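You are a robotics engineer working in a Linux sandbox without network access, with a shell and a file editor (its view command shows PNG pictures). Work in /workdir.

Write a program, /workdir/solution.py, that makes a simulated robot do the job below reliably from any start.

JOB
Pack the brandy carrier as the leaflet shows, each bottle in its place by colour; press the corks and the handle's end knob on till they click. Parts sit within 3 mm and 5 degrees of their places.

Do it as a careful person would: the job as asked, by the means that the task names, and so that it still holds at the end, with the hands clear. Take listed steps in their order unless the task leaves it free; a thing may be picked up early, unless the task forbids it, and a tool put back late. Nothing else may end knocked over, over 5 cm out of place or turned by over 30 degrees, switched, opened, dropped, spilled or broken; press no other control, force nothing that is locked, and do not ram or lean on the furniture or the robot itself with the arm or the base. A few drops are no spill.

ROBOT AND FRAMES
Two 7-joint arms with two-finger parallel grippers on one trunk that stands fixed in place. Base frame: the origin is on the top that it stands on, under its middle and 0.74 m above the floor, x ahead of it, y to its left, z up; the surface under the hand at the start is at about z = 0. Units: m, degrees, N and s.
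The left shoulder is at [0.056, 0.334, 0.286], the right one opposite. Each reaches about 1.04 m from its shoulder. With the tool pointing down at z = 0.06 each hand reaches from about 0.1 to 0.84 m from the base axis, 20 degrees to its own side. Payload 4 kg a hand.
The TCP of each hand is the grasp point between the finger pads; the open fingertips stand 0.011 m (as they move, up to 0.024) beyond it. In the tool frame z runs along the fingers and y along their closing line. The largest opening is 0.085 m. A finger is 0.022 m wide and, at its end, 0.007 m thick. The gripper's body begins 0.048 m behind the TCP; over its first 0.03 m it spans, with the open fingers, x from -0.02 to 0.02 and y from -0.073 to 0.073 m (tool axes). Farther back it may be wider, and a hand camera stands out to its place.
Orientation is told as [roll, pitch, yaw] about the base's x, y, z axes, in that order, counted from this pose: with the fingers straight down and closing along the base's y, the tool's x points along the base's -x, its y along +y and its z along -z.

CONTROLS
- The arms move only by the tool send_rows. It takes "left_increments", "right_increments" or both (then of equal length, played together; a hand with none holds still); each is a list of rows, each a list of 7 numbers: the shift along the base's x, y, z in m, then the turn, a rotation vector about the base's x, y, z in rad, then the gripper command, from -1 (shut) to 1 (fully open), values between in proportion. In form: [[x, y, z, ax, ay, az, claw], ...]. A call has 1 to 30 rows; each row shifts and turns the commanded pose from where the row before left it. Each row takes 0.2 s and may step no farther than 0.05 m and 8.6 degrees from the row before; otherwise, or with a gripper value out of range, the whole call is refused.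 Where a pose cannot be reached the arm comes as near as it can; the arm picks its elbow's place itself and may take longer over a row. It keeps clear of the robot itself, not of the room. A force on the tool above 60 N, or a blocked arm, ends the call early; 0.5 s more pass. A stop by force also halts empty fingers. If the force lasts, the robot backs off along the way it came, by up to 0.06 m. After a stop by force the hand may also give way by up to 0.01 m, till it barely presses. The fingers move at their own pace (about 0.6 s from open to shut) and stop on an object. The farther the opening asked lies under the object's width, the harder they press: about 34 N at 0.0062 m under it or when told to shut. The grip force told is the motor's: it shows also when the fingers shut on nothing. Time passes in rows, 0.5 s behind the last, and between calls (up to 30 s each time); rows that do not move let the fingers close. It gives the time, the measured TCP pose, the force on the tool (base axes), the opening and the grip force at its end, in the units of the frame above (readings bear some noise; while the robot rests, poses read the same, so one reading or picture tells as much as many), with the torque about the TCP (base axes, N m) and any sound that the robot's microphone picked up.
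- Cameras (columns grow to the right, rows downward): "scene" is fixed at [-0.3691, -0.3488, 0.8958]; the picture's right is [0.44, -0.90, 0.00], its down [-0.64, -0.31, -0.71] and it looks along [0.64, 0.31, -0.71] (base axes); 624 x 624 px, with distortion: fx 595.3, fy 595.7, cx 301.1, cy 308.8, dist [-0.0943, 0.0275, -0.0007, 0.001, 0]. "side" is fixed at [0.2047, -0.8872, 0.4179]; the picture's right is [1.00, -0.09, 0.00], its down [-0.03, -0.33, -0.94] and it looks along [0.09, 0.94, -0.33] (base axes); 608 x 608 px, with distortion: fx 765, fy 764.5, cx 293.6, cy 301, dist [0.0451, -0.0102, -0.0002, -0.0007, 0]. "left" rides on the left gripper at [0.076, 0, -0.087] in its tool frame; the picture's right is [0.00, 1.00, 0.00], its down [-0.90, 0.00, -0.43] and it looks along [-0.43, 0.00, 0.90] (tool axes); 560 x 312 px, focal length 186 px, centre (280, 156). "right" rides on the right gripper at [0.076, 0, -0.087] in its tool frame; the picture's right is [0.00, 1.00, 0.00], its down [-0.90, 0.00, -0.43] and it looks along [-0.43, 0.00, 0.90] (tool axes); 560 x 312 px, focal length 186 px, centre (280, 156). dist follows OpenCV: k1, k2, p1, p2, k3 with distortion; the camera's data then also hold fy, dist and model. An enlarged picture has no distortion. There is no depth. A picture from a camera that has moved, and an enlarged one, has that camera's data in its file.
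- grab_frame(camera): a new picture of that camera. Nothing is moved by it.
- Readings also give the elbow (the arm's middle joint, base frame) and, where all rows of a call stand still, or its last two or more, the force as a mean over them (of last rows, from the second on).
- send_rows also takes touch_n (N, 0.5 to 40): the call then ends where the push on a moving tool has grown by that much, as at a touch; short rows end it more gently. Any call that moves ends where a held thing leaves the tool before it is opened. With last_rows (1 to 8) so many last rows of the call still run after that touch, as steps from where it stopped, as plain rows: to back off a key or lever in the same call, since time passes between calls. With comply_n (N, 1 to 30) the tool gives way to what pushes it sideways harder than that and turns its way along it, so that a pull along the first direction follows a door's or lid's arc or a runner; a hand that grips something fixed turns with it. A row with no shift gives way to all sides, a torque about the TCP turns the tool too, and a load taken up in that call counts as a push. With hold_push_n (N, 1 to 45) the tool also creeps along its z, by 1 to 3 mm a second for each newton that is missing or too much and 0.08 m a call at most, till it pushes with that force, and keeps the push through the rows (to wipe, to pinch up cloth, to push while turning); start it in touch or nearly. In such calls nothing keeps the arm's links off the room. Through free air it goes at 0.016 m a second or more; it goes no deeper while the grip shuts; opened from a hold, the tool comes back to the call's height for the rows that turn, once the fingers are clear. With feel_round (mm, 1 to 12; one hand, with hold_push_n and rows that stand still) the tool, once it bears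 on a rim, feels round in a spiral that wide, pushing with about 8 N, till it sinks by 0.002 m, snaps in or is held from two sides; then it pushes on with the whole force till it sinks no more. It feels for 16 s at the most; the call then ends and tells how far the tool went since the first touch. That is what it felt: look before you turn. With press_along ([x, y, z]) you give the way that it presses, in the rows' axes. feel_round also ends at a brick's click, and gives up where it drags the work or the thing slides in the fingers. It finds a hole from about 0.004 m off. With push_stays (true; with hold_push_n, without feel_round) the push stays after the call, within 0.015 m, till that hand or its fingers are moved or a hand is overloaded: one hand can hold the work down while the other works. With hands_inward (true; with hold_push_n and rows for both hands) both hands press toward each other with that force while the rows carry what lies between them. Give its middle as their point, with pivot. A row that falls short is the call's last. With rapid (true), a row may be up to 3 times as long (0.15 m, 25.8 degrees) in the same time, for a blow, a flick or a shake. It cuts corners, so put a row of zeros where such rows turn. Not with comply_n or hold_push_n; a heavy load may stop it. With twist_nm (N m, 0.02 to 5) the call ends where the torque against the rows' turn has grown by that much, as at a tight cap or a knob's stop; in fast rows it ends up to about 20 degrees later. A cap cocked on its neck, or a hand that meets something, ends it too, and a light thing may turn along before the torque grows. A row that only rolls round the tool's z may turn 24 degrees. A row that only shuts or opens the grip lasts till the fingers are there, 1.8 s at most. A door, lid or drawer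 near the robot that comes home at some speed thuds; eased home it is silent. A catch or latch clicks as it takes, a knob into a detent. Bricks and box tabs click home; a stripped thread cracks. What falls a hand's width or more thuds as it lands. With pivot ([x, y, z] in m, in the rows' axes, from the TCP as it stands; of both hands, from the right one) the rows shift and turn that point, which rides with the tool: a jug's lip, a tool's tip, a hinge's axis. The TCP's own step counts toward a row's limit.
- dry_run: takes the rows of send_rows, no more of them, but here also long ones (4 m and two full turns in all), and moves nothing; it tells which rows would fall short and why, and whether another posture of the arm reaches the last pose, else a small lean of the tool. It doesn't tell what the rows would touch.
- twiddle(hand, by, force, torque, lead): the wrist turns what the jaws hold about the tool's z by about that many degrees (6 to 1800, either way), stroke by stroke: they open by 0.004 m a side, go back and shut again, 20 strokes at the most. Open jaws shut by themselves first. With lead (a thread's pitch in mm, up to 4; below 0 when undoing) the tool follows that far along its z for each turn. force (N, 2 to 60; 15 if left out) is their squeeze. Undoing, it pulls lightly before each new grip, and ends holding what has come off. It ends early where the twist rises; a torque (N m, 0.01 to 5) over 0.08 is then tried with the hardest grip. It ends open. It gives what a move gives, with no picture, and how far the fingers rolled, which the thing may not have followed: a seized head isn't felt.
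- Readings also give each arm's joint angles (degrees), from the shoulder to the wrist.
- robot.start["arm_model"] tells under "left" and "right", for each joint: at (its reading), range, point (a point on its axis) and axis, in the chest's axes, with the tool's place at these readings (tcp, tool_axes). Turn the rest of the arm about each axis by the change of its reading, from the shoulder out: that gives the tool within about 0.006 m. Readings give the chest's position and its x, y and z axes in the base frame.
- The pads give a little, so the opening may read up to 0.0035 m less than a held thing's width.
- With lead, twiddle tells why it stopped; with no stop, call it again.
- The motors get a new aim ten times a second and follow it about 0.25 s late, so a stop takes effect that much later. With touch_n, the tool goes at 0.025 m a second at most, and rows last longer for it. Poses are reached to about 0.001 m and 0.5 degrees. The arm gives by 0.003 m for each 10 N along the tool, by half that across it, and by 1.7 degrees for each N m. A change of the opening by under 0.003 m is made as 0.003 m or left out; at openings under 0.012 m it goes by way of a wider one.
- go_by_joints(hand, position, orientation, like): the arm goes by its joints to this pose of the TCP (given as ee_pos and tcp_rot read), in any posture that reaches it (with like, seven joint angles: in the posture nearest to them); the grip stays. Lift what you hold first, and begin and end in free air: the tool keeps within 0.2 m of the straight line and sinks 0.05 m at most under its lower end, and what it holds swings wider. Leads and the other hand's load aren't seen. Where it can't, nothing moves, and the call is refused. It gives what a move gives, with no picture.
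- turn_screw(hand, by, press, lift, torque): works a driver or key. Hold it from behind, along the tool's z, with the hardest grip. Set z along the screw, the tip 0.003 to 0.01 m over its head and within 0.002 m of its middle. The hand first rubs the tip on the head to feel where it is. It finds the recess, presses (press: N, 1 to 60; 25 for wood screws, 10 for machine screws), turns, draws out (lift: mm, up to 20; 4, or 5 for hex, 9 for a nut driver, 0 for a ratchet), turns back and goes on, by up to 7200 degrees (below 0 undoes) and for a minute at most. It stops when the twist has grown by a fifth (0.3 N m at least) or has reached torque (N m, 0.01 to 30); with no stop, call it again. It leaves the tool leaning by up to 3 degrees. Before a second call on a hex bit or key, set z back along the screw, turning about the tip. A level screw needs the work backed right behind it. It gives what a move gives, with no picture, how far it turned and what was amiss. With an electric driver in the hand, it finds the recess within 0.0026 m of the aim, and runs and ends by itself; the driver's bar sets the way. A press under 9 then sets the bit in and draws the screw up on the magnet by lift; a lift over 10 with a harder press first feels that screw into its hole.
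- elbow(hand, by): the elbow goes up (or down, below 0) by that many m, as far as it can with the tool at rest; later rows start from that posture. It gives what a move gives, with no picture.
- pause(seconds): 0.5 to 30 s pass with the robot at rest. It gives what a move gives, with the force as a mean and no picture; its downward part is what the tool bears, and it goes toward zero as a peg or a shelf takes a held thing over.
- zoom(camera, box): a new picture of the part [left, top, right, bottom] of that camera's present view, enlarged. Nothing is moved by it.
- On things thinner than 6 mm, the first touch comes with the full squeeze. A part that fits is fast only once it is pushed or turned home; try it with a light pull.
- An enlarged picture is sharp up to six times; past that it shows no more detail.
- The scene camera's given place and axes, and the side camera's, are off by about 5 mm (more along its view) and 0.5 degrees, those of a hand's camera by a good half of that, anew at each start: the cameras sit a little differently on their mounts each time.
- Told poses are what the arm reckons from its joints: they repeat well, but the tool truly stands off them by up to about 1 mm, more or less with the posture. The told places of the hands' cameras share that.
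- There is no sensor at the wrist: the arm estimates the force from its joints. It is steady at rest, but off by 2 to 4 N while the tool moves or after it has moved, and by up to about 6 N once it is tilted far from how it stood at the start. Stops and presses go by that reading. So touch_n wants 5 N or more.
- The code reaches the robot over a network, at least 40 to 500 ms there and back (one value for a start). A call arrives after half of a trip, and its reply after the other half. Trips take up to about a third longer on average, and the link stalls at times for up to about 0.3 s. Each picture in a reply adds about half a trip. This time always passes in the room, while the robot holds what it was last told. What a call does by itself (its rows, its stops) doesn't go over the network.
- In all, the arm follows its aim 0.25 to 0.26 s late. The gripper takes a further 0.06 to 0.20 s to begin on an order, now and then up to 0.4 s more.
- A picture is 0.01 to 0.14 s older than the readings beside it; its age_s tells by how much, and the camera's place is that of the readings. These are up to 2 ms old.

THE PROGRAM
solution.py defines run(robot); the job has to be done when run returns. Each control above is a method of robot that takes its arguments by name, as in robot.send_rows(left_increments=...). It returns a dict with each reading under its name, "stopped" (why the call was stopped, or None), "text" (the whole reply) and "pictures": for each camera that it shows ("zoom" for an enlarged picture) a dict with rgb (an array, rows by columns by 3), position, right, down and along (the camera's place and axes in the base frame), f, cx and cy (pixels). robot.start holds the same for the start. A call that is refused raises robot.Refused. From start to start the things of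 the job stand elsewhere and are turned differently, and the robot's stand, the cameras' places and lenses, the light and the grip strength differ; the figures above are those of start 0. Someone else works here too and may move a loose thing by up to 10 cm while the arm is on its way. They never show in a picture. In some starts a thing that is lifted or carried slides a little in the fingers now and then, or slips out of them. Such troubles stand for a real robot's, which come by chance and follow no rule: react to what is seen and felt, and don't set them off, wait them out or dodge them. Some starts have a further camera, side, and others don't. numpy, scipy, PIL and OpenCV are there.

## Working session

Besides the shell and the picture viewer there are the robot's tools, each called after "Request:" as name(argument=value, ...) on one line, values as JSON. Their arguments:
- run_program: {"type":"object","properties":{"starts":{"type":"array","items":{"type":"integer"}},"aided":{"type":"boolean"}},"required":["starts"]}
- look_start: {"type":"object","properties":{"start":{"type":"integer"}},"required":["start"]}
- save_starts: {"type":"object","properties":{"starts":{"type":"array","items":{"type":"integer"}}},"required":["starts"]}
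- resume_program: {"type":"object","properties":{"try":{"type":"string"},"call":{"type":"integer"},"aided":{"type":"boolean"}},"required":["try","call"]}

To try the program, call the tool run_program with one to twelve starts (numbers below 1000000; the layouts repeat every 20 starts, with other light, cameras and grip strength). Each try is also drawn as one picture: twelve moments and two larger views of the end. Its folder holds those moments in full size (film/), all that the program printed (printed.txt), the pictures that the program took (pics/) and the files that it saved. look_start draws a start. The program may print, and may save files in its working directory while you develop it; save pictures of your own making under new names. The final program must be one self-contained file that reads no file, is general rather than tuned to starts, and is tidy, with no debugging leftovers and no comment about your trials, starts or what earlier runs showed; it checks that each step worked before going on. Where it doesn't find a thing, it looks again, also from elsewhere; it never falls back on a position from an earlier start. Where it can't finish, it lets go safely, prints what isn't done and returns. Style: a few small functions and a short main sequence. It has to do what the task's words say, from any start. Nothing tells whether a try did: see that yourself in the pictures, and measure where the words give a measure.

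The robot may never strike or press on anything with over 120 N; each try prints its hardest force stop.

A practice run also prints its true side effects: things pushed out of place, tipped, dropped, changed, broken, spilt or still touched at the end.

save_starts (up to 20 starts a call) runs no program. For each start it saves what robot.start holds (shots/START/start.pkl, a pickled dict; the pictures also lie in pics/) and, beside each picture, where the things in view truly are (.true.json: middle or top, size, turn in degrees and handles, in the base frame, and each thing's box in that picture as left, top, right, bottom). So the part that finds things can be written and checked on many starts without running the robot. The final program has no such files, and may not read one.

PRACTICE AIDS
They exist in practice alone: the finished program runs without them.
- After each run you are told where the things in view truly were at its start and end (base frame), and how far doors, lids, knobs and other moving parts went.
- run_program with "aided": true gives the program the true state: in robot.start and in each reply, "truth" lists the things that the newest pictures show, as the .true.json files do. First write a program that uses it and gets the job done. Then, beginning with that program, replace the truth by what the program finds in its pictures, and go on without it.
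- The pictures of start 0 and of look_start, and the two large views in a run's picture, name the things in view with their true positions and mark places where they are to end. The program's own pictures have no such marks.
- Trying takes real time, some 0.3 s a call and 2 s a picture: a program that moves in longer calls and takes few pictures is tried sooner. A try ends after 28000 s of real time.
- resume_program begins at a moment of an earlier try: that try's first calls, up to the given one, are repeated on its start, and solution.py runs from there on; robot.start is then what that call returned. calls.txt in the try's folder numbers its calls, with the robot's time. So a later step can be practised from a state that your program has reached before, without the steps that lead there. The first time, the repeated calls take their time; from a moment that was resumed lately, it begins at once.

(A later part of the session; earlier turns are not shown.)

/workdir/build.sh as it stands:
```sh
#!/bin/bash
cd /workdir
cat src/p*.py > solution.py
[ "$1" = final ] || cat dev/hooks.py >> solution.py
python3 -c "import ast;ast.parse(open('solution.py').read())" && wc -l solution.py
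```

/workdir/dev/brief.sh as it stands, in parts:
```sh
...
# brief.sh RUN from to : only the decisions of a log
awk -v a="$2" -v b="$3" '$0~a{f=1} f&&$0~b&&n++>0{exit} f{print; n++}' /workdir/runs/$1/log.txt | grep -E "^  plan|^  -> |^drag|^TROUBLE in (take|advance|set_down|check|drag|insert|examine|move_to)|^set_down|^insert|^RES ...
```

```bash
cd /workdir; export OMP_NUM_THREADS=1 OPENBLAS_NUM_THREADS=1; ./build.sh; (python3 dev/smoke.py 0 3 16 | tail -3) & (sleep 1; python3 dev/smoke.py 12 | tail -3); wait
```

```text
1466 solution.py
Trouble: the right hand stopped on its way: stopped in row 1 (x): the held thing left the tool
Trouble: the left hand stopped on its way: stopped in row 1 (x): the held thing left the tool
smoke done: sim 1034 calls 392 real 59
smoke done: sim 813 calls 325 real 66
```

Request:
run_program(starts=[420,432,421,423,424,427,428,429,430,436,422,434])

```text
start 420: the program ran to its end; ended at 1111 s after 483 calls; force stops 0; side effects: none; picture: runs/020_start420/film.png
truly, at the start (base frame, m): bottle carrier middle [0.213, 0.096, 0.085], turned -72.0 degrees; divider card middle [0.32, -0.075, 0.029], turned 0.0 degrees; divider card middle [0.32, -0.125, 0.029], turned 0.0 degrees; plum brandy bottle middle [0.33, 0.452, 0.059], turned -128.0 degrees; quince brandy bottle middle [0.243, 0.439, 0.059], turned 46.0 degrees; sage brandy bottle middle [0.101, 0.204, 0.059], turned 18.0 degrees; cherry liqueur bottle middle [0.347, 0.353, 0.059], turned -63.0 degrees; walnut liqueur bottle middle [0.393, 0.147, 0.059], turned -49.0 degrees; fig brandy bottle middle [0.183, 0.306, 0.059], turned -41.0 degrees; handle rod middle [0.401, -0.2, 0.026], turned 0.0 degrees; cork middle [0.062, 0.08, 0.013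], turned 35.0 degrees; cork middle [0.272, -0.03, 0.013], turned -87.0 degrees; cork middle [0.377, -0.368, 0.013], turned 68.0 degrees; cork middle [0.396, 0.058, 0.013], turned -163.0 degrees; cork middle [0.257, -0.235, 0.013], turned -28.0 degrees; cork middle [0.066, -0.065, 0.013], turned 93.0 degrees
truly, at the end (base frame, m): bottle carrier middle [0.546, -0.1, 0.085], turned -90.0 degrees; divider card middle [0.545, -0.123, 0.033], turned -1.0 degrees; divider card middle [0.546, -0.078, 0.033], turned 1.0 degrees; plum brandy bottle middle [0.523, -0.056, 0.067], turned 66.0 degrees; quince brandy bottle middle [0.524, -0.101, 0.067], turned -149.0 degrees; sage brandy bottle middle [0.523, -0.146, 0.067], turned 154.0 degrees; cherry liqueur bottle middle [0.568, -0.055, 0.067], turned 147.0 degrees; walnut liqueur bottle middle [0.569, -0.1, 0.067], turned -64.0 degrees; fig brandy bottle middle [0.569, -0.146, 0.067], turned 49.0 degrees; handle rod middle [0.546, -0.104, 0.151], turned 0.0 degrees; cork middle [0.523, -0.056, 0.126], turned -131.0 degrees; cork middle [0.568, -0.055, 0.126], turned 142.0 degrees; cork middle [0.569, -0.146, 0.126], turned 113.0 degrees; cork middle [0.569, -0.1, 0.126], turned -163.0 degrees; cork middle [0.524, -0.101, 0.126], turned 48.0 degrees; cork middle [0.523, -0.146, 0.126], turned -103.0 degrees

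start 432: the program ran to its end; ended at 1119 s after 521 calls; force stops 0; side effects: none; picture: runs/020_start432/film.png
truly, at the start (base frame, m): bottle carrier middle [0.397, 0.057, 0.085], turned 123.0 degrees; divider card middle [0.42, -0.125, 0.029], turned 0.0 degrees; divider card middle [0.42, -0.175, 0.029], turned 0.0 degrees; plum brandy bottle middle [0.506, 0.302, 0.059], turned 133.0 degrees; quince brandy bottle middle [0.272, 0.296, 0.059], turned -149.0 degrees; sage brandy bottle middle [0.303, 0.184, 0.059], turned -91.0 degrees; cherry liqueur bottle middle [0.412, 0.386, 0.059], turned 7.0 degrees; walnut liqueur bottle middle [0.516, 0.061, 0.059], turned 174.0 degrees; fig brandy bottle middle [0.403, 0.197, 0.059], turned 103.0 degrees; handle rod middle [0.501, -0.25, 0.026], turned 0.0 degrees; cork middle [0.167, -0.028, 0.013], turned -114.0 degrees; cork middle [0.346, -0.202, 0.011], turned -105.0 degrees; cork middle [0.107, -0.238, 0.013], turned -56.0 degrees; cork middle [0.624, -0.257, 0.013], turned 103.0 degrees; cork middle [0.206, 0.047, 0.013], turned 58.0 degrees; cork middle [0.252, 0.082, 0.013], turned -178.0 degrees
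truly, at the end (base frame, m): bottle carrier middle [0.387, 0.04, 0.085], turned -89.0 degrees; divider card middle [0.386, 0.018, 0.033], turned 0.0 degrees; divider card middle [0.386, 0.062, 0.033], turned -179.0 degrees; plum brandy bottle middle [0.364, 0.084, 0.067], turned -46.0 degrees; quince brandy bottle middle [0.364, 0.039, 0.067], turned -179.0 degrees; sage brandy bottle middle [0.365, -0.005, 0.067], turned -30.0 degrees; cherry liqueur bottle middle [0.409, 0.085, 0.067], turned -68.0 degrees; walnut liqueur bottle middle [0.41, 0.04, 0.067], turned 144.0 degrees; fig brandy bottle middle [0.41, -0.004, 0.067], turned -138.0 degrees; handle rod middle [0.387, 0.036, 0.151], turned 0.0 degrees; cork middle [0.364, 0.084, 0.126], turned -173.0 degrees; cork middle [0.365, -0.005, 0.126], turned 152.0 degrees; cork middle [0.41, -0.004, 0.126], turned -26.0 degrees; cork middle [0.409, 0.085, 0.126], turned -109.0 degrees; cork middle [0.364, 0.039, 0.126], turned 28.0 degrees; cork middle [0.41, 0.04, 0.126], turned 167.0 degrees
Trouble: the blue bottle's cork is not where it was

start 421: the program ran to its end; ended at 1035 s after 494 calls; force stops 0; side effects: none; picture: runs/020_start421/film.png
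truly, at the start (base frame, m): bottle carrier middle [0.262, 0.061, 0.085], turned 1.0 degrees; divider card middle [0.42, -0.125, 0.029], turned 0.0 degrees; divider card middle [0.42, -0.175, 0.029], turned 0.0 degrees; plum brandy bottle middle [0.497, 0.393, 0.059], turned -100.0 degrees; quince brandy bottle middle [0.34, 0.437, 0.059], turned 61.0 degrees; sage brandy bottle middle [0.3, 0.277, 0.059], turned 66.0 degrees; cherry liqueur bottle middle [0.446, 0.201, 0.059], turned -24.0 degrees; walnut liqueur bottle middle [0.439, 0.121, 0.059], turned 165.0 degrees; fig brandy bottle middle [0.386, 0.289, 0.059], turned 158.0 degrees; handle rod middle [0.501, -0.25, 0.026], turned 0.0 degrees; cork middle [0.415, 0.064, 0.013], turned -16.0 degrees; cork middle [0.286, 0.185, 0.013], turned -36.0 degrees; cork middle [0.381, -0.269, 0.013], turned -155.0 degrees; cork middle [0.368, -0.022, 0.013], turned 112.0 degrees; cork middle [0.091, -0.117, 0.013], turned -156.0 degrees; cork middle [0.327, -0.38, 0.013], turned -126.0 degrees
truly, at the end (base frame, m): bottle carrier middle [0.286, 0.04, 0.085], turned -90.0 degrees; divider card middle [0.285, 0.018, 0.033], turned -1.0 degrees; divider card middle [0.286, 0.063, 0.033], turned 1.0 degrees; plum brandy bottle middle [0.264, 0.085, 0.067], turned 64.0 degrees; quince brandy bottle middle [0.263, 0.04, 0.067], turned 0.0 degrees; sage brandy bottle middle [0.264, -0.005, 0.067], turned 169.0 degrees; cherry liqueur bottle middle [0.309, 0.085, 0.067], turned -73.0 degrees; walnut liqueur bottle middle [0.309, 0.041, 0.067], turned 134.0 degrees; fig brandy bottle middle [0.309, -0.005, 0.067], turned 172.0 degrees; handle rod middle [0.286, 0.037, 0.151], turned -1.0 degrees; cork middle [0.309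, 0.041, 0.126], turned 29.0 degrees; cork middle [0.309, 0.085, 0.126], turned -99.0 degrees; cork middle [0.309, -0.005, 0.126], turned -124.0 degrees; cork middle [0.264, -0.005, 0.126], turned -101.0 degrees; cork middle [0.263, 0.04, 0.126], turned -112.0 degrees; cork middle [0.264, 0.085, 0.126], turned 100.0 degrees

start 423: the program ran to its end; ended at 1157 s after 478 calls; force stops 0; side effects: none; picture: runs/020_start423/film.png
truly, at the start (base frame, m): bottle carrier middle [0.329, 0.155, 0.085], turned -155.0 degrees; divider card middle [0.42, -0.025, 0.029], turned 0.0 degrees; divider card middle [0.42, -0.075, 0.029], turned 0.0 degrees; plum brandy bottle middle [0.323, 0.603, 0.059], turned -24.0 degrees; quince brandy bottle middle [0.137, 0.416, 0.059], turned -145.0 degrees; sage brandy bottle middle [0.244, 0.335, 0.059], turned 12.0 degrees; cherry liqueur bottle middle [0.414, 0.466, 0.059], turned -15.0 degrees; walnut liqueur bottle middle [0.434, 0.272, 0.059], turned -11.0 degrees; fig brandy bottle middle [0.425, 0.372, 0.059], turned -36.0 degrees; handle rod middle [0.501, -0.15, 0.026], turned 0.0 degrees; cork middle [0.302, -0.216, 0.013], turned 44.0 degrees; cork middle [0.346, -0.143, 0.013], turned -164.0 degrees; cork middle [0.493, 0.095, 0.013], turned -153.0 degrees; cork middle [0.408, -0.211, 0.013], turned 120.0 degrees; cork middle [0.143, 0.04, 0.013], turned 135.0 degrees; cork middle [0.12, -0.151, 0.013], turned 126.0 degrees
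truly, at the end (base frame, m): bottle carrier middle [0.34, 0.161, 0.085], turned -90.0 degrees; divider card middle [0.341, 0.139, 0.033], turned -2.0 degrees; divider card middle [0.341, 0.184, 0.033], turned -2.0 degrees; plum brandy bottle middle [0.318, 0.206, 0.067], turned 127.0 degrees; quince brandy bottle middle [0.318, 0.163, 0.067], turned 80.0 degrees; sage brandy bottle middle [0.318, 0.117, 0.067], turned 103.0 degrees; cherry liqueur bottle middle [0.363, 0.207, 0.067], turned -135.0 degrees; walnut liqueur bottle middle [0.364, 0.161, 0.067], turned -41.0 degrees; fig brandy bottle middle [0.364, 0.115, 0.067], turned -20.0 degrees; handle rod middle [0.341, 0.157, 0.151], turned 1.0 degrees; cork middle [0.318, 0.206, 0.126], turned -165.0 degrees; cork middle [0.364, 0.115, 0.126], turned -163.0 degrees; cork middle [0.363, 0.207, 0.126], turned -138.0 degrees; cork middle [0.318, 0.163, 0.126], turned 149.0 degrees; cork middle [0.318, 0.117, 0.126], turned -164.0 degrees; cork middle [0.364, 0.161, 0.126], turned 171.0 degrees

start 424: the program ran to its end; ended at 1101 s after 488 calls; force stops 0; side effects: none; picture: runs/020_start424/film.png
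truly, at the start (base frame, m): bottle carrier middle [0.287, 0.117, 0.085], turned 75.0 degrees; divider card middle [0.42, -0.075, 0.029], turned 0.0 degrees; divider card middle [0.42, -0.125, 0.029], turned 0.0 degrees; plum brandy bottle middle [0.455, 0.439, 0.059], turned -137.0 degrees; quince brandy bottle middle [0.208, 0.362, 0.059], turned -132.0 degrees; sage brandy bottle middle [0.217, 0.281, 0.059], turned -82.0 degrees; cherry liqueur bottle middle [0.505, 0.255, 0.059], turned -106.0 degrees; walnut liqueur bottle middle [0.525, 0.352, 0.059], turned -156.0 degrees; fig brandy bottle middle [0.304, 0.268, 0.059], turned -79.0 degrees; handle rod middle [0.501, -0.2, 0.026], turned 0.0 degrees; cork middle [0.163, -0.042, 0.013], turned -98.0 degrees; cork middle [0.252, -0.237, 0.013], turned 26.0 degrees; cork middle [0.162, -0.197, 0.013], turned 44.0 degrees; cork middle [0.383, -0.243, 0.013], turned 144.0 degrees; cork middle [0.435, 0.068, 0.013], turned -18.0 degrees; cork middle [0.345, -0.041, 0.013], turned -85.0 degrees
truly, at the end (base frame, m): bottle carrier middle [0.304, 0.101, 0.085], turned -91.0 degrees; divider card middle [0.304, 0.079, 0.033], turned -1.0 degrees; divider card middle [0.304, 0.124, 0.033], turned 0.0 degrees; plum brandy bottle middle [0.283, 0.147, 0.067], turned 133.0 degrees; quince brandy bottle middle [0.28, 0.102, 0.067], turned 166.0 degrees; sage brandy bottle middle [0.282, 0.056, 0.067], turned 128.0 degrees; cherry liqueur bottle middle [0.328, 0.147, 0.067], turned -151.0 degrees; walnut liqueur bottle middle [0.327, 0.101, 0.067], turned 159.0 degrees; fig brandy bottle middle [0.326, 0.056, 0.067], turned -4.0 degrees; handle rod middle [0.303, 0.097, 0.151], turned 0.0 degrees; cork middle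 [0.282, 0.056, 0.126], turned -35.0 degrees; cork middle [0.28, 0.102, 0.126], turned 56.0 degrees; cork middle [0.327, 0.101, 0.126], turned 13.0 degrees; cork middle [0.283, 0.147, 0.126], turned 172.0 degrees; cork middle [0.326, 0.056, 0.126], turned 7.0 degrees; cork middle [0.328, 0.147, 0.126], turned -144.0 degrees

start 427: the program ran to its end; ended at 983 s after 478 calls; force stops 0; side effects: none; picture: runs/020_start427/film.png
truly, at the start (base frame, m): bottle carrier middle [0.387, -0.005, 0.085], turned 85.0 degrees; divider card middle [0.42, -0.175, 0.029], turned 0.0 degrees; divider card middle [0.42, -0.225, 0.029], turned 0.0 degrees; plum brandy bottle middle [0.495, 0.333, 0.059], turned -107.0 degrees; quince brandy bottle middle [0.299, 0.37, 0.059], turned 107.0 degrees; sage brandy bottle middle [0.213, 0.028, 0.059], turned -16.0 degrees; cherry liqueur bottle middle [0.469, 0.258, 0.059], turned -106.0 degrees; walnut liqueur bottle middle [0.452, 0.119, 0.059], turned -137.0 degrees; fig brandy bottle middle [0.304, 0.134, 0.059], turned 84.0 degrees; handle rod middle [0.501, -0.3, 0.026], turned 0.0 degrees; cork middle [0.655, -0.116, 0.013], turned 143.0 degrees; cork middle [0.109, -0.146, 0.013], turned 140.0 degrees; cork middle [0.582, -0.181, 0.013], turned -112.0 degrees; cork middle [0.5, -0.075, 0.013], turned 115.0 degrees; cork middle [0.265, -0.065, 0.013], turned -53.0 degrees; cork middle [0.419, -0.361, 0.013], turned 45.0 degrees
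truly, at the end (base frame, m): bottle carrier middle [0.407, -0.02, 0.085], turned -90.0 degrees; divider card middle [0.407, -0.043, 0.033], turned -1.0 degrees; divider card middle [0.407, 0.002, 0.033], turned 1.0 degrees; plum brandy bottle middle [0.385, 0.024, 0.067], turned 163.0 degrees; quince brandy bottle middle [0.385, -0.02, 0.067], turned 48.0 degrees; sage brandy bottle middle [0.385, -0.065, 0.067], turned 74.0 degrees; cherry liqueur bottle middle [0.43, 0.024, 0.067], turned -152.0 degrees; walnut liqueur bottle middle [0.43, -0.019, 0.067], turned 164.0 degrees; fig brandy bottle middle [0.43, -0.065, 0.067], turned 84.0 degrees; handle rod middle [0.408, -0.024, 0.151], turned 0.0 degrees; cork middle [0.43, -0.019, 0.126], turned -127.0 degrees; cork middle [0.385, 0.024, 0.126], turned 63.0 degrees; cork middle [0.43, -0.065, 0.126], turned -64.0 degrees; cork middle [0.43, 0.024, 0.126], turned 70.0 degrees; cork middle [0.385, -0.065, 0.126], turned 23.0 degrees; cork middle [0.385, -0.02, 0.126], turned 111.0 degrees

start 428: the program ran to its end; ended at 1063 s after 481 calls; force stops 0; side effects: none; picture: runs/020_start428/film.png
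truly, at the start (base frame, m): bottle carrier middle [0.278, -0.016, 0.085], turned 76.0 degrees; divider card middle [0.32, -0.175, 0.029], turned 0.0 degrees; divider card middle [0.32, -0.225, 0.029], turned 0.0 degrees; plum brandy bottle middle [0.356, 0.388, 0.059], turned -177.0 degrees; quince brandy bottle middle [0.234, 0.418, 0.059], turned 135.0 degrees; sage brandy bottle middle [0.292, 0.199, 0.059], turned -23.0 degrees; cherry liqueur bottle middle [0.318, 0.307, 0.059], turned -30.0 degrees; walnut liqueur bottle middle [0.386, 0.167, 0.059], turned 90.0 degrees; fig brandy bottle middle [0.159, 0.122, 0.059], turned 96.0 degrees; handle rod middle [0.401, -0.3, 0.026], turned 0.0 degrees; cork middle [0.009, -0.093, 0.013], turned 87.0 degrees; cork middle [0.197, -0.279, 0.013], turned -15.0 degrees; cork middle [0.122, -0.03, 0.013], turned 115.0 degrees; cork middle [0.497, -0.224, 0.013], turned 168.0 degrees; cork middle [0.181, -0.023, 0.013], turned 22.0 degrees; cork middle [0.374, -0.015, 0.013], turned -59.0 degrees
truly, at the end (base frame, m): bottle carrier middle [0.525, -0.06, 0.085], turned -90.0 degrees; divider card middle [0.525, -0.083, 0.033], turned 0.0 degrees; divider card middle [0.525, -0.037, 0.033], turned 1.0 degrees; plum brandy bottle middle [0.502, -0.015, 0.067], turned 33.0 degrees; quince brandy bottle middle [0.503, -0.061, 0.067], turned -59.0 degrees; sage brandy bottle middle [0.503, -0.105, 0.067], turned 39.0 degrees; cherry liqueur bottle middle [0.548, -0.015, 0.067], turned -90.0 degrees; walnut liqueur bottle middle [0.547, -0.061, 0.067], turned 15.0 degrees; fig brandy bottle middle [0.548, -0.105, 0.067], turned 82.0 degrees; handle rod middle [0.524, -0.064, 0.151], turned 0.0 degrees; cork middle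 [0.503, -0.105, 0.126], turned -136.0 degrees; cork middle [0.547, -0.061, 0.126], turned -14.0 degrees; cork middle [0.503, -0.061, 0.126], turned -154.0 degrees; cork middle [0.548, -0.105, 0.126], turned -148.0 degrees; cork middle [0.502, -0.015, 0.126], turned -37.0 degrees; cork middle [0.548, -0.015, 0.126], turned -78.0 degrees

start 429: the program ran to its end; ended at 1014 s after 485 calls; force stops 0; side effects: none; picture: runs/020_start429/film.png
truly, at the start (base frame, m): bottle carrier middle [0.363, -0.068, 0.085], turned -145.0 degrees; divider card middle [0.42, -0.275, 0.029], turned 0.0 degrees; divider card middle [0.42, -0.325, 0.029], turned 0.0 degrees; plum brandy bottle middle [0.416, 0.283, 0.059], turned -47.0 degrees; quince brandy bottle middle [0.138, 0.22, 0.059], turned 121.0 degrees; sage brandy bottle middle [0.297, 0.11, 0.059], turned -9.0 degrees; cherry liqueur bottle middle [0.467, 0.136, 0.059], turned 9.0 degrees; walnut liqueur bottle middle [0.426, 0.061, 0.059], turned -88.0 degrees; fig brandy bottle middle [0.124, 0.004, 0.059], turned 126.0 degrees; handle rod middle [0.501, -0.4, 0.026], turned 0.0 degrees; cork middle [0.566, -0.254, 0.013], turned -138.0 degrees; cork middle [0.213, -0.104, 0.013], turned -14.0 degrees; cork middle [0.558, -0.327, 0.013], turned 96.0 degrees; cork middle [0.283, -0.203, 0.013], turned 96.0 degrees; cork middle [0.563, -0.044, 0.013], turned -13.0 degrees; cork middle [0.197, -0.316, 0.013], turned 159.0 degrees
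truly, at the end (base frame, m): bottle carrier middle [0.409, -0.08, 0.085], turned -88.0 degrees; divider card middle [0.409, -0.102, 0.033], turned 1.0 degrees; divider card middle [0.408, -0.057, 0.033], turned 1.0 degrees; plum brandy bottle middle [0.385, -0.036, 0.067], turned 151.0 degrees; quince brandy bottle middle [0.387, -0.079, 0.067], turned 168.0 degrees; sage brandy bottle middle [0.388, -0.125, 0.067], turned 110.0 degrees; cherry liqueur bottle middle [0.43, -0.035, 0.067], turned -19.0 degrees; walnut liqueur bottle middle [0.432, -0.079, 0.067], turned -71.0 degrees; fig brandy bottle middle [0.433, -0.124, 0.067], turned 113.0 degrees; handle rod middle [0.41, -0.083, 0.151], turned 2.0 degrees; cork middle [0.385, -0.036, 0.126], turned -53.0 degrees; cork middle [0.388, -0.125, 0.126], turned 80.0 degrees; cork middle [0.433, -0.124, 0.126], turned 159.0 degrees; cork middle [0.43, -0.035, 0.126], turned 129.0 degrees; cork middle [0.432, -0.079, 0.126], turned 5.0 degrees; cork middle [0.387, -0.079, 0.126], turned -92.0 degrees

start 430: the program ran to its end; ended at 1410 s after 588 calls; force stops 0; side effects: none; picture: runs/020_start430/film.png
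truly, at the start (base frame, m): bottle carrier middle [0.18, -0.006, 0.085], turned 96.0 degrees; divider card middle [0.42, -0.225, 0.029], turned 0.0 degrees; divider card middle [0.42, -0.275, 0.029], turned 0.0 degrees; plum brandy bottle middle [0.49, 0.143, 0.059], turned 35.0 degrees; quince brandy bottle middle [0.373, 0.378, 0.059], turned 29.0 degrees; sage brandy bottle middle [0.384, 0.018, 0.059], turned 104.0 degrees; cherry liqueur bottle middle [0.379, 0.259, 0.059], turned -65.0 degrees; walnut liqueur bottle middle [0.33, 0.133, 0.059], turned 82.0 degrees; fig brandy bottle middle [0.228, 0.181, 0.059], turned -24.0 degrees; handle rod middle [0.501, -0.35, 0.026], turned 0.0 degrees; cork middle [0.623, -0.184, 0.013], turned -124.0 degrees; cork middle [0.085, -0.116, 0.013], turned 85.0 degrees; cork middle [0.287, -0.124, 0.013], turned -175.0 degrees; cork middle [0.558, -0.14, 0.013], turned 139.0 degrees; cork middle [0.3, -0.386, 0.013], turned -165.0 degrees; cork middle [0.147, -0.18, 0.013], turned -147.0 degrees
truly, at the end (base frame, m): bottle carrier middle [0.506, -0.001, 0.085], turned -88.0 degrees; divider card middle [0.507, -0.023, 0.033], turned 2.0 degrees; divider card middle [0.504, 0.022, 0.033], turned 3.0 degrees; plum brandy bottle middle [0.482, 0.043, 0.067], turned -124.0 degrees; quince brandy bottle middle [0.482, -0.002, 0.067], turned -29.0 degrees; sage brandy bottle middle [0.486, -0.046, 0.067], turned -119.0 degrees; cherry liqueur bottle middle [0.526, 0.046, 0.067], turned -113.0 degrees; walnut liqueur bottle middle [0.528, 0.0, 0.067], turned 69.0 degrees; fig brandy bottle middle [0.529, -0.044, 0.067], turned -37.0 degrees; handle rod middle [0.506, -0.004, 0.151], turned 2.0 degrees; cork middle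 [0.526, 0.046, 0.126], turned 12.0 degrees; cork middle [0.482, 0.043, 0.126], turned 13.0 degrees; cork middle [0.529, -0.044, 0.126], turned -158.0 degrees; cork middle [0.528, 0.0, 0.126], turned -173.0 degrees; cork middle [0.482, -0.002, 0.126], turned 8.0 degrees; cork middle [0.486, -0.046, 0.126], turned -61.0 degrees
Trouble: the yellow bottle's cork is not where it was
Trouble: the right hand stopped on its way: stopped in row 16 (right hand): the held thing left the tool; the commanded pose is now the measured one

start 436: the program ran to its end; ended at 1228 s after 514 calls; force stops 0; side effects: none; picture: runs/020_start436/film.png
truly, at the start (base frame, m): bottle carrier middle [0.376, -0.024, 0.085], turned -117.0 degrees; divider card middle [0.42, -0.175, 0.029], turned 0.0 degrees; divider card middle [0.42, -0.225, 0.029], turned 0.0 degrees; plum brandy bottle middle [0.471, 0.383, 0.059], turned 34.0 degrees; quince brandy bottle middle [0.343, 0.396, 0.059], turned -13.0 degrees; sage brandy bottle middle [0.381, 0.115, 0.059], turned 59.0 degrees; cherry liqueur bottle middle [0.418, 0.277, 0.059], turned -60.0 degrees; walnut liqueur bottle middle [0.471, 0.207, 0.059], turned -79.0 degrees; fig brandy bottle middle [0.316, 0.234, 0.059], turned 15.0 degrees; handle rod middle [0.501, -0.3, 0.026], turned 0.0 degrees; cork middle [0.23, -0.334, 0.013], turned -1.0 degrees; cork middle [0.173, -0.032, 0.013], turned 159.0 degrees; cork middle [0.2, 0.023, 0.013], turned 120.0 degrees; cork middle [0.172, -0.158, 0.013], turned 129.0 degrees; cork middle [0.368, -0.264, 0.01], turned 4.0 degrees; cork middle [0.641, -0.156, 0.013], turned -45.0 degrees
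truly, at the end (base frame, m): bottle carrier middle [0.406, -0.02, 0.085], turned -88.0 degrees; divider card middle [0.407, -0.042, 0.033], turned 2.0 degrees; divider card middle [0.405, 0.002, 0.033], turned 4.0 degrees; plum brandy bottle middle [0.383, 0.023, 0.067], turned -54.0 degrees; quince brandy bottle middle [0.383, -0.021, 0.067], turned -71.0 degrees; sage brandy bottle middle [0.386, -0.065, 0.067], turned 120.0 degrees; cherry liqueur bottle middle [0.427, 0.025, 0.067], turned -102.0 degrees; walnut liqueur bottle middle [0.43, -0.019, 0.067], turned -122.0 degrees; fig brandy bottle middle [0.431, -0.064, 0.067], turned 92.0 degrees; handle rod middle [0.407, -0.024, 0.151], turned 2.0 degrees; cork middle [0.383, -0.021, 0.126], turned 107.0 degrees; cork middle [0.383, 0.023, 0.126], turned 101.0 degrees; cork middle [0.43, -0.019, 0.126], turned 134.0 degrees; cork middle [0.431, -0.064, 0.126], turned 160.0 degrees; cork middle [0.386, -0.065, 0.126], turned 57.0 degrees; cork middle [0.427, 0.025, 0.126], turned 3.0 degrees
Trouble: the green bottle's cork is not where it was

start 422: the program ran to its end; ended at 1100 s after 517 calls; force stops 0; side effects: none; picture: runs/020_start422/film.png
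truly, at the start (base frame, m): bottle carrier middle [0.379, 0.031, 0.085], turned -92.0 degrees; divider card middle [0.42, -0.125, 0.029], turned 0.0 degrees; divider card middle [0.42, -0.175, 0.029], turned 0.0 degrees; plum brandy bottle middle [0.431, 0.362, 0.059], turned 115.0 degrees; quince brandy bottle middle [0.288, 0.35, 0.059], turned 172.0 degrees; sage brandy bottle middle [0.305, 0.203, 0.059], turned 36.0 degrees; cherry liqueur bottle middle [0.34, 0.285, 0.059], turned -75.0 degrees; walnut liqueur bottle middle [0.444, 0.195, 0.059], turned 112.0 degrees; fig brandy bottle middle [0.173, 0.273, 0.059], turned -71.0 degrees; handle rod middle [0.501, -0.25, 0.026], turned 0.0 degrees; cork middle [0.638, -0.167, 0.013], turned -155.0 degrees; cork middle [0.134, -0.212, 0.013], turned 26.0 degrees; cork middle [0.499, -0.021, 0.013], turned -110.0 degrees; cork middle [0.191, -0.218, 0.013], turned -26.0 degrees; cork middle [0.331, -0.277, 0.013], turned -113.0 degrees; cork middle [0.221, 0.093, 0.013], turned 17.0 degrees
truly, at the end (base frame, m): bottle carrier middle [0.346, 0.06, 0.085], turned -90.0 degrees; divider card middle [0.346, 0.037, 0.033], turned -2.0 degrees; divider card middle [0.346, 0.082, 0.033], turned 0.0 degrees; plum brandy bottle middle [0.324, 0.105, 0.067], turned -65.0 degrees; quince brandy bottle middle [0.324, 0.06, 0.067], turned 126.0 degrees; sage brandy bottle middle [0.323, 0.015, 0.067], turned -159.0 degrees; cherry liqueur bottle middle [0.368, 0.104, 0.067], turned -120.0 degrees; walnut liqueur bottle middle [0.368, 0.059, 0.067], turned 67.0 degrees; fig brandy bottle middle [0.369, 0.015, 0.067], turned 19.0 degrees; handle rod middle [0.345, 0.056, 0.151], turned 0.0 degrees; cork middle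 [0.368, 0.059, 0.126], turned -125.0 degrees; cork middle [0.324, 0.06, 0.126], turned -18.0 degrees; cork middle [0.368, 0.104, 0.126], turned -124.0 degrees; cork middle [0.324, 0.105, 0.126], turned 139.0 degrees; cork middle [0.369, 0.015, 0.126], turned -53.0 degrees; cork middle [0.323, 0.015, 0.126], turned 93.0 degrees
Trouble: the carrier is not where it was

start 434: the program ran to its end; ended at 1217 s after 489 calls; force stops 0; side effects: none; picture: runs/020_start434/film.png
truly, at the start (base frame, m): bottle carrier middle [0.272, 0.096, 0.085], turned 170.0 degrees; divider card middle [0.42, -0.075, 0.029], turned 0.0 degrees; divider card middle [0.42, -0.125, 0.029], turned 0.0 degrees; plum brandy bottle middle [0.431, 0.408, 0.059], turned -94.0 degrees; quince brandy bottle middle [0.227, 0.49, 0.059], turned 169.0 degrees; sage brandy bottle middle [0.231, 0.275, 0.059], turned -49.0 degrees; cherry liqueur bottle middle [0.474, 0.265, 0.059], turned 75.0 degrees; walnut liqueur bottle middle [0.4, 0.301, 0.059], turned -178.0 degrees; fig brandy bottle middle [0.308, 0.361, 0.059], turned -95.0 degrees; handle rod middle [0.501, -0.2, 0.026], turned 0.0 degrees; cork middle [0.187, -0.104, 0.013], turned 51.0 degrees; cork middle [0.354, -0.217, 0.013], turned -131.0 degrees; cork middle [0.424, -0.256, 0.013], turned 136.0 degrees; cork middle [0.659, -0.08, 0.013], turned -1.0 degrees; cork middle [0.446, 0.144, 0.013], turned 104.0 degrees; cork middle [0.4, -0.038, 0.013], turned 28.0 degrees
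truly, at the end (base frame, m): bottle carrier middle [0.323, 0.119, 0.085], turned -90.0 degrees; divider card middle [0.323, 0.096, 0.033], turned -1.0 degrees; divider card middle [0.323, 0.141, 0.033], turned -2.0 degrees; plum brandy bottle middle [0.301, 0.164, 0.067], turned 176.0 degrees; quince brandy bottle middle [0.301, 0.12, 0.067], turned 78.0 degrees; sage brandy bottle middle [0.3, 0.074, 0.067], turned 161.0 degrees; cherry liqueur bottle middle [0.346, 0.164, 0.067], turned 31.0 degrees; walnut liqueur bottle middle [0.345, 0.118, 0.067], turned 136.0 degrees; fig brandy bottle middle [0.346, 0.073, 0.067], turned -35.0 degrees; handle rod middle [0.324, 0.115, 0.151], turned 0.0 degrees; cork middle [0.3, 0.074, 0.126], turned 81.0 degrees; cork middle [0.301, 0.12, 0.126], turned -102.0 degrees; cork middle [0.301, 0.164, 0.126], turned 94.0 degrees; cork middle [0.346, 0.073, 0.126], turned 28.0 degrees; cork middle [0.345, 0.118, 0.126], turned 45.0 degrees; cork middle [0.346, 0.164, 0.126], turned 74.0 degrees
```

```bash
cd /workdir; rm -rf src_v5; cp -r src src_v5; cat > tmp/endm.py <<'E'
import cv2,numpy as np,glob,sys
ims=[]
for d in sorted(glob.glob(f'/workdir/runs/{sys.argv[1]}_start*')):
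    f=sorted(glob.glob(d+'/pics/*.png')+glob.glob(d+'/pics/*.jpg'))[-2]; im=cv2.resize(cv2.imread(f),(420,234)); cv2.putText(im,d[-3:],(5,20),0,.7,(0,0,255),2); ims.append(im)
ims+=[ims[0]*0]*(-len(ims)%4)
cv2.imwrite('/workdir/tmp/m.jpg',np.vstack([np.hstack(ims[i:i+4]) for i in range(0,len(ims),4)]))
E
python3 tmp/endm.py 020; for d in runs/020_start*; do echo -n "${d: -3} snaps $(grep -c 'heard: snap' $d/log.txt) "; grep "end knob share" $d/log.txt | tail -1 | sed -E "s/ +/ /g; s/ at.*//"; done; grep -B4 "TROUBLE in" runs/020_start422/log.txt | head -7 | sed -E "s/ +/ /g; s/ cpu.*//" | cut -c1-150; awk '/held thing left/{f=1} f' runs/020_start430/log.txt | grep -E "^  plan|^  -> |^drag|recognise|^TROUBLE in (take|advance|set_down|check|drag|insert|examine|move_to)|^set_down|^insert|^pack" | sed -E "s/ cpu [0-9.]+//; s/ +/ /g; s/array//g" | cut -c1-160 | head -12
```

```text
420 snaps 7  fit262 end knob share 0.89 d[ 0.44 0.21 0.08 -1.23 -0. -0.12]
421 snaps 7  fit275 end knob share 0.89 d[ 0.92 0.44 0.42 -1.01 0. -0.19]
422 snaps 7  fit264 end knob share 0.90 d[-0.6 0.48 0.53 -1.1 -0.01 0.17]
423 snaps 7  fit262 end knob share 0.90 d[-0.39 -0.24 0.2 -1.07 -0.02 0.06]
424 snaps 7  fit267 end knob share 0.89 d[-0.52 -0.09 0.22 -1.1 0.02 0.18]
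427 snaps 7  fit262 end knob share 0.85 d[ 0.51 0.49 -0.1 -0.86 -0.02 0.07]
428 snaps 7  fit262 end knob share 0.92 d[ 0.05 -0.05 -0.46 -1.36 -0. -0.09]
429 snaps 7  fit262 end knob share 0.90 d[ 0.63 0.64 0.31 -0.99 -0.04 -0.01]
430 snaps 7  fit276 end knob share 0.86 d[ 0.76 0.55 0.18 -0.9 -0.04 -0.03]
432 snaps 7  fit274 end knob share 0.89 d[ 0.47 0.68 0.32 -1.16 0. -0.05]
434 snaps 7  fit262 end knob share 0.90 d[ 0.83 0.21 0.49 -1.12 -0.01 -0.05]
436 snaps 7  fit265 end knob share 0.89 d[ 0.6 0.63 0.51 -0.84 -0.03 -0.34]
 144.6 r n43 -> [ 259. -489.8 380.6] h-39.7 t10.1 err[-1. 0.2 0.6 0. -0.1 0.3] F[-0. -1. 0.] w85.2 g0 e49 
 145.7 l n1 -> [260.4 490. 380.2] h39.8 t9.8 err[0. 0. 0. 0. 0. 0.] F[-2. 0. -1.] w31.7 g0 e48 
 153.9 l n31 -> [380.9 101.1 211.7] h-2.2 t0.4 err[-0.5 0.3 -0.2 0.2 -0.4 0.1] F[ 0. 0. -2.] w31.7 g0 e27 
 fit7 carrier share 0.12 d[-0.34 1.95 -0.02 0. 0. 1.33] at [378.24 32.72 0.32] yaw -91.0
TROUBLE in take: the carrier is not where it was
TROUBLE in set_up_carrier: the carrier is not where it was
TROUBLE in insert: the right hand stopped on its way: stopped in row 16 (right hand): the held thing left the tool; the commanded pose is now the measured one
 fit184 recognise yellow bottle's cork [(0.0, 0, 0, [256.0, -432.0, 0.0]), (0.0, 64, 0, [244.0, -432.0, 4.0]), (0.0, 64, 20, [245.0, -436.0, 4.0]), (0.0, 64, 40
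 -> None
 fit186 recognise yellow bottle's cork [(0.79, 64, -58, [452.0, -341.0, 5.0]), (0.79, 64, -58, [452.0, -341.0, 5.0]), (0.79, 64, -59, [452.0, -341.0, 5.0]), (0.
 -> (([ 458., -351., 10.]), 'z', ([ 0.47, -0.77, 0.43]), 'y', ([0.85, 0.52, 0. ]))
pack yellow bottle's cork
 plan19 right pick [ 461.9 -364.8 33. ] h-51.8 t-18.5 put [466.1 -0.1 148.8] h0.9 t45.0 c30.1
insert right yellow bottle's cork 
pack green bottle's cork
 plan20 right pick [ 97. -196.9 24.6] h18.0 t-45.0 put [310.3 9.7 27.6] h135.0 t-45.0 c16.7
set_down right 
 plan21 right pick [336.1 -16.1 27.1] h-45.0 t-45.0 put [477.4 -29.7 148.7] h-74.1 t45.0 c7.3
```

View /workdir/tmp/m.jpg

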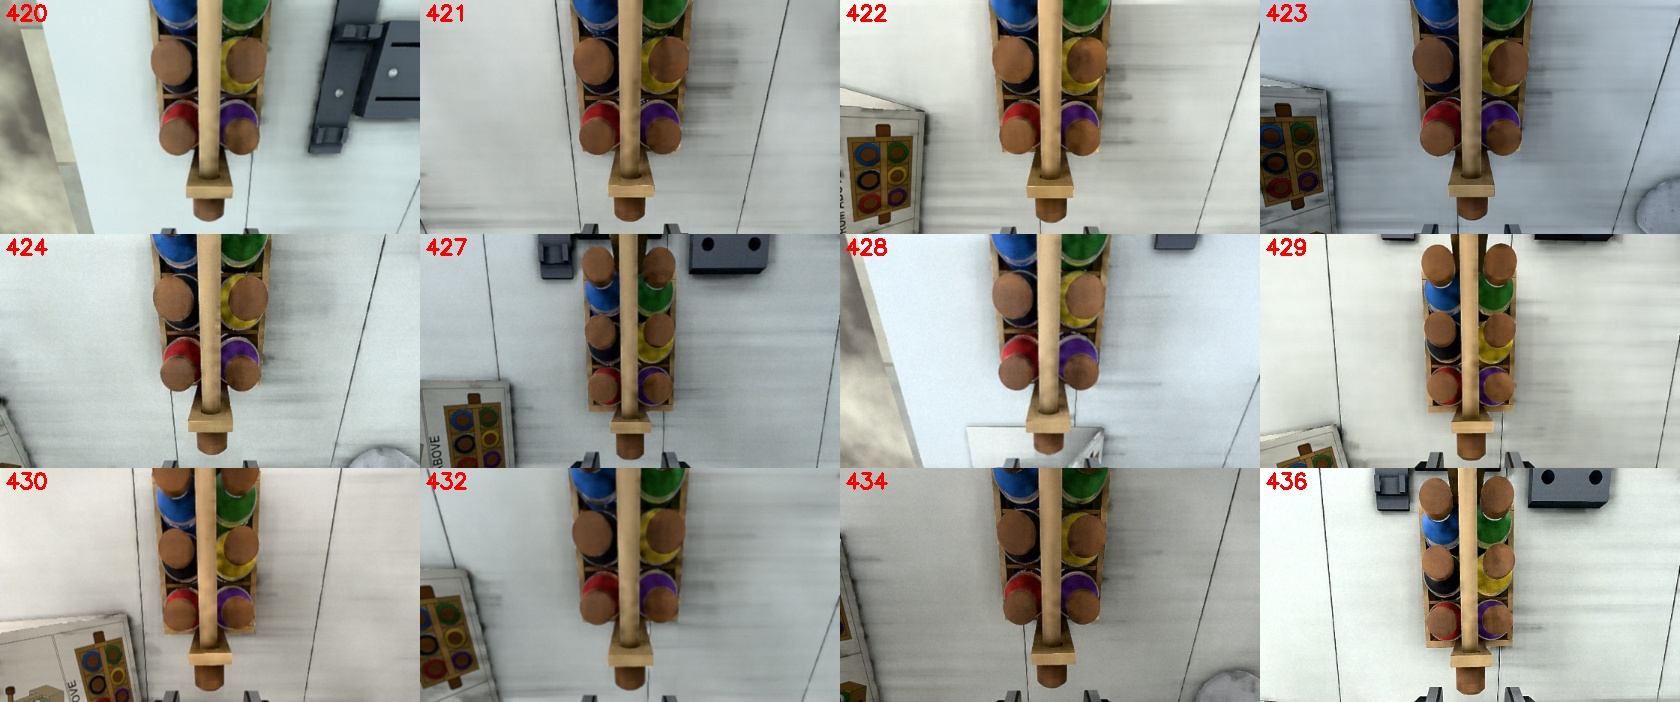

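```bash
cd /workdir; ls; wc -l src/*.py; cat build.sh
```

```text
build.sh
dev
pics
runs
shots
solution.py
src
src_v1
src_v3
src_v4
src_v5
start0
tmp
  171 src/p1_geometry.py
  209 src/p2_models.py
  118 src/p3_vision.py
   78 src/p4_survey.py
  175 src/p5_arm.py
  279 src/p6_scene.py
  340 src/p7_job.py
 1370 total
#!/bin/bash
cd /workdir
cat src/p*.py > solution.py
[ "$1" = final ] || cat dev/hooks.py >> solution.py
python3 -c "import ast;ast.parse(open('solution.py').read())" && wc -l solution.py
```

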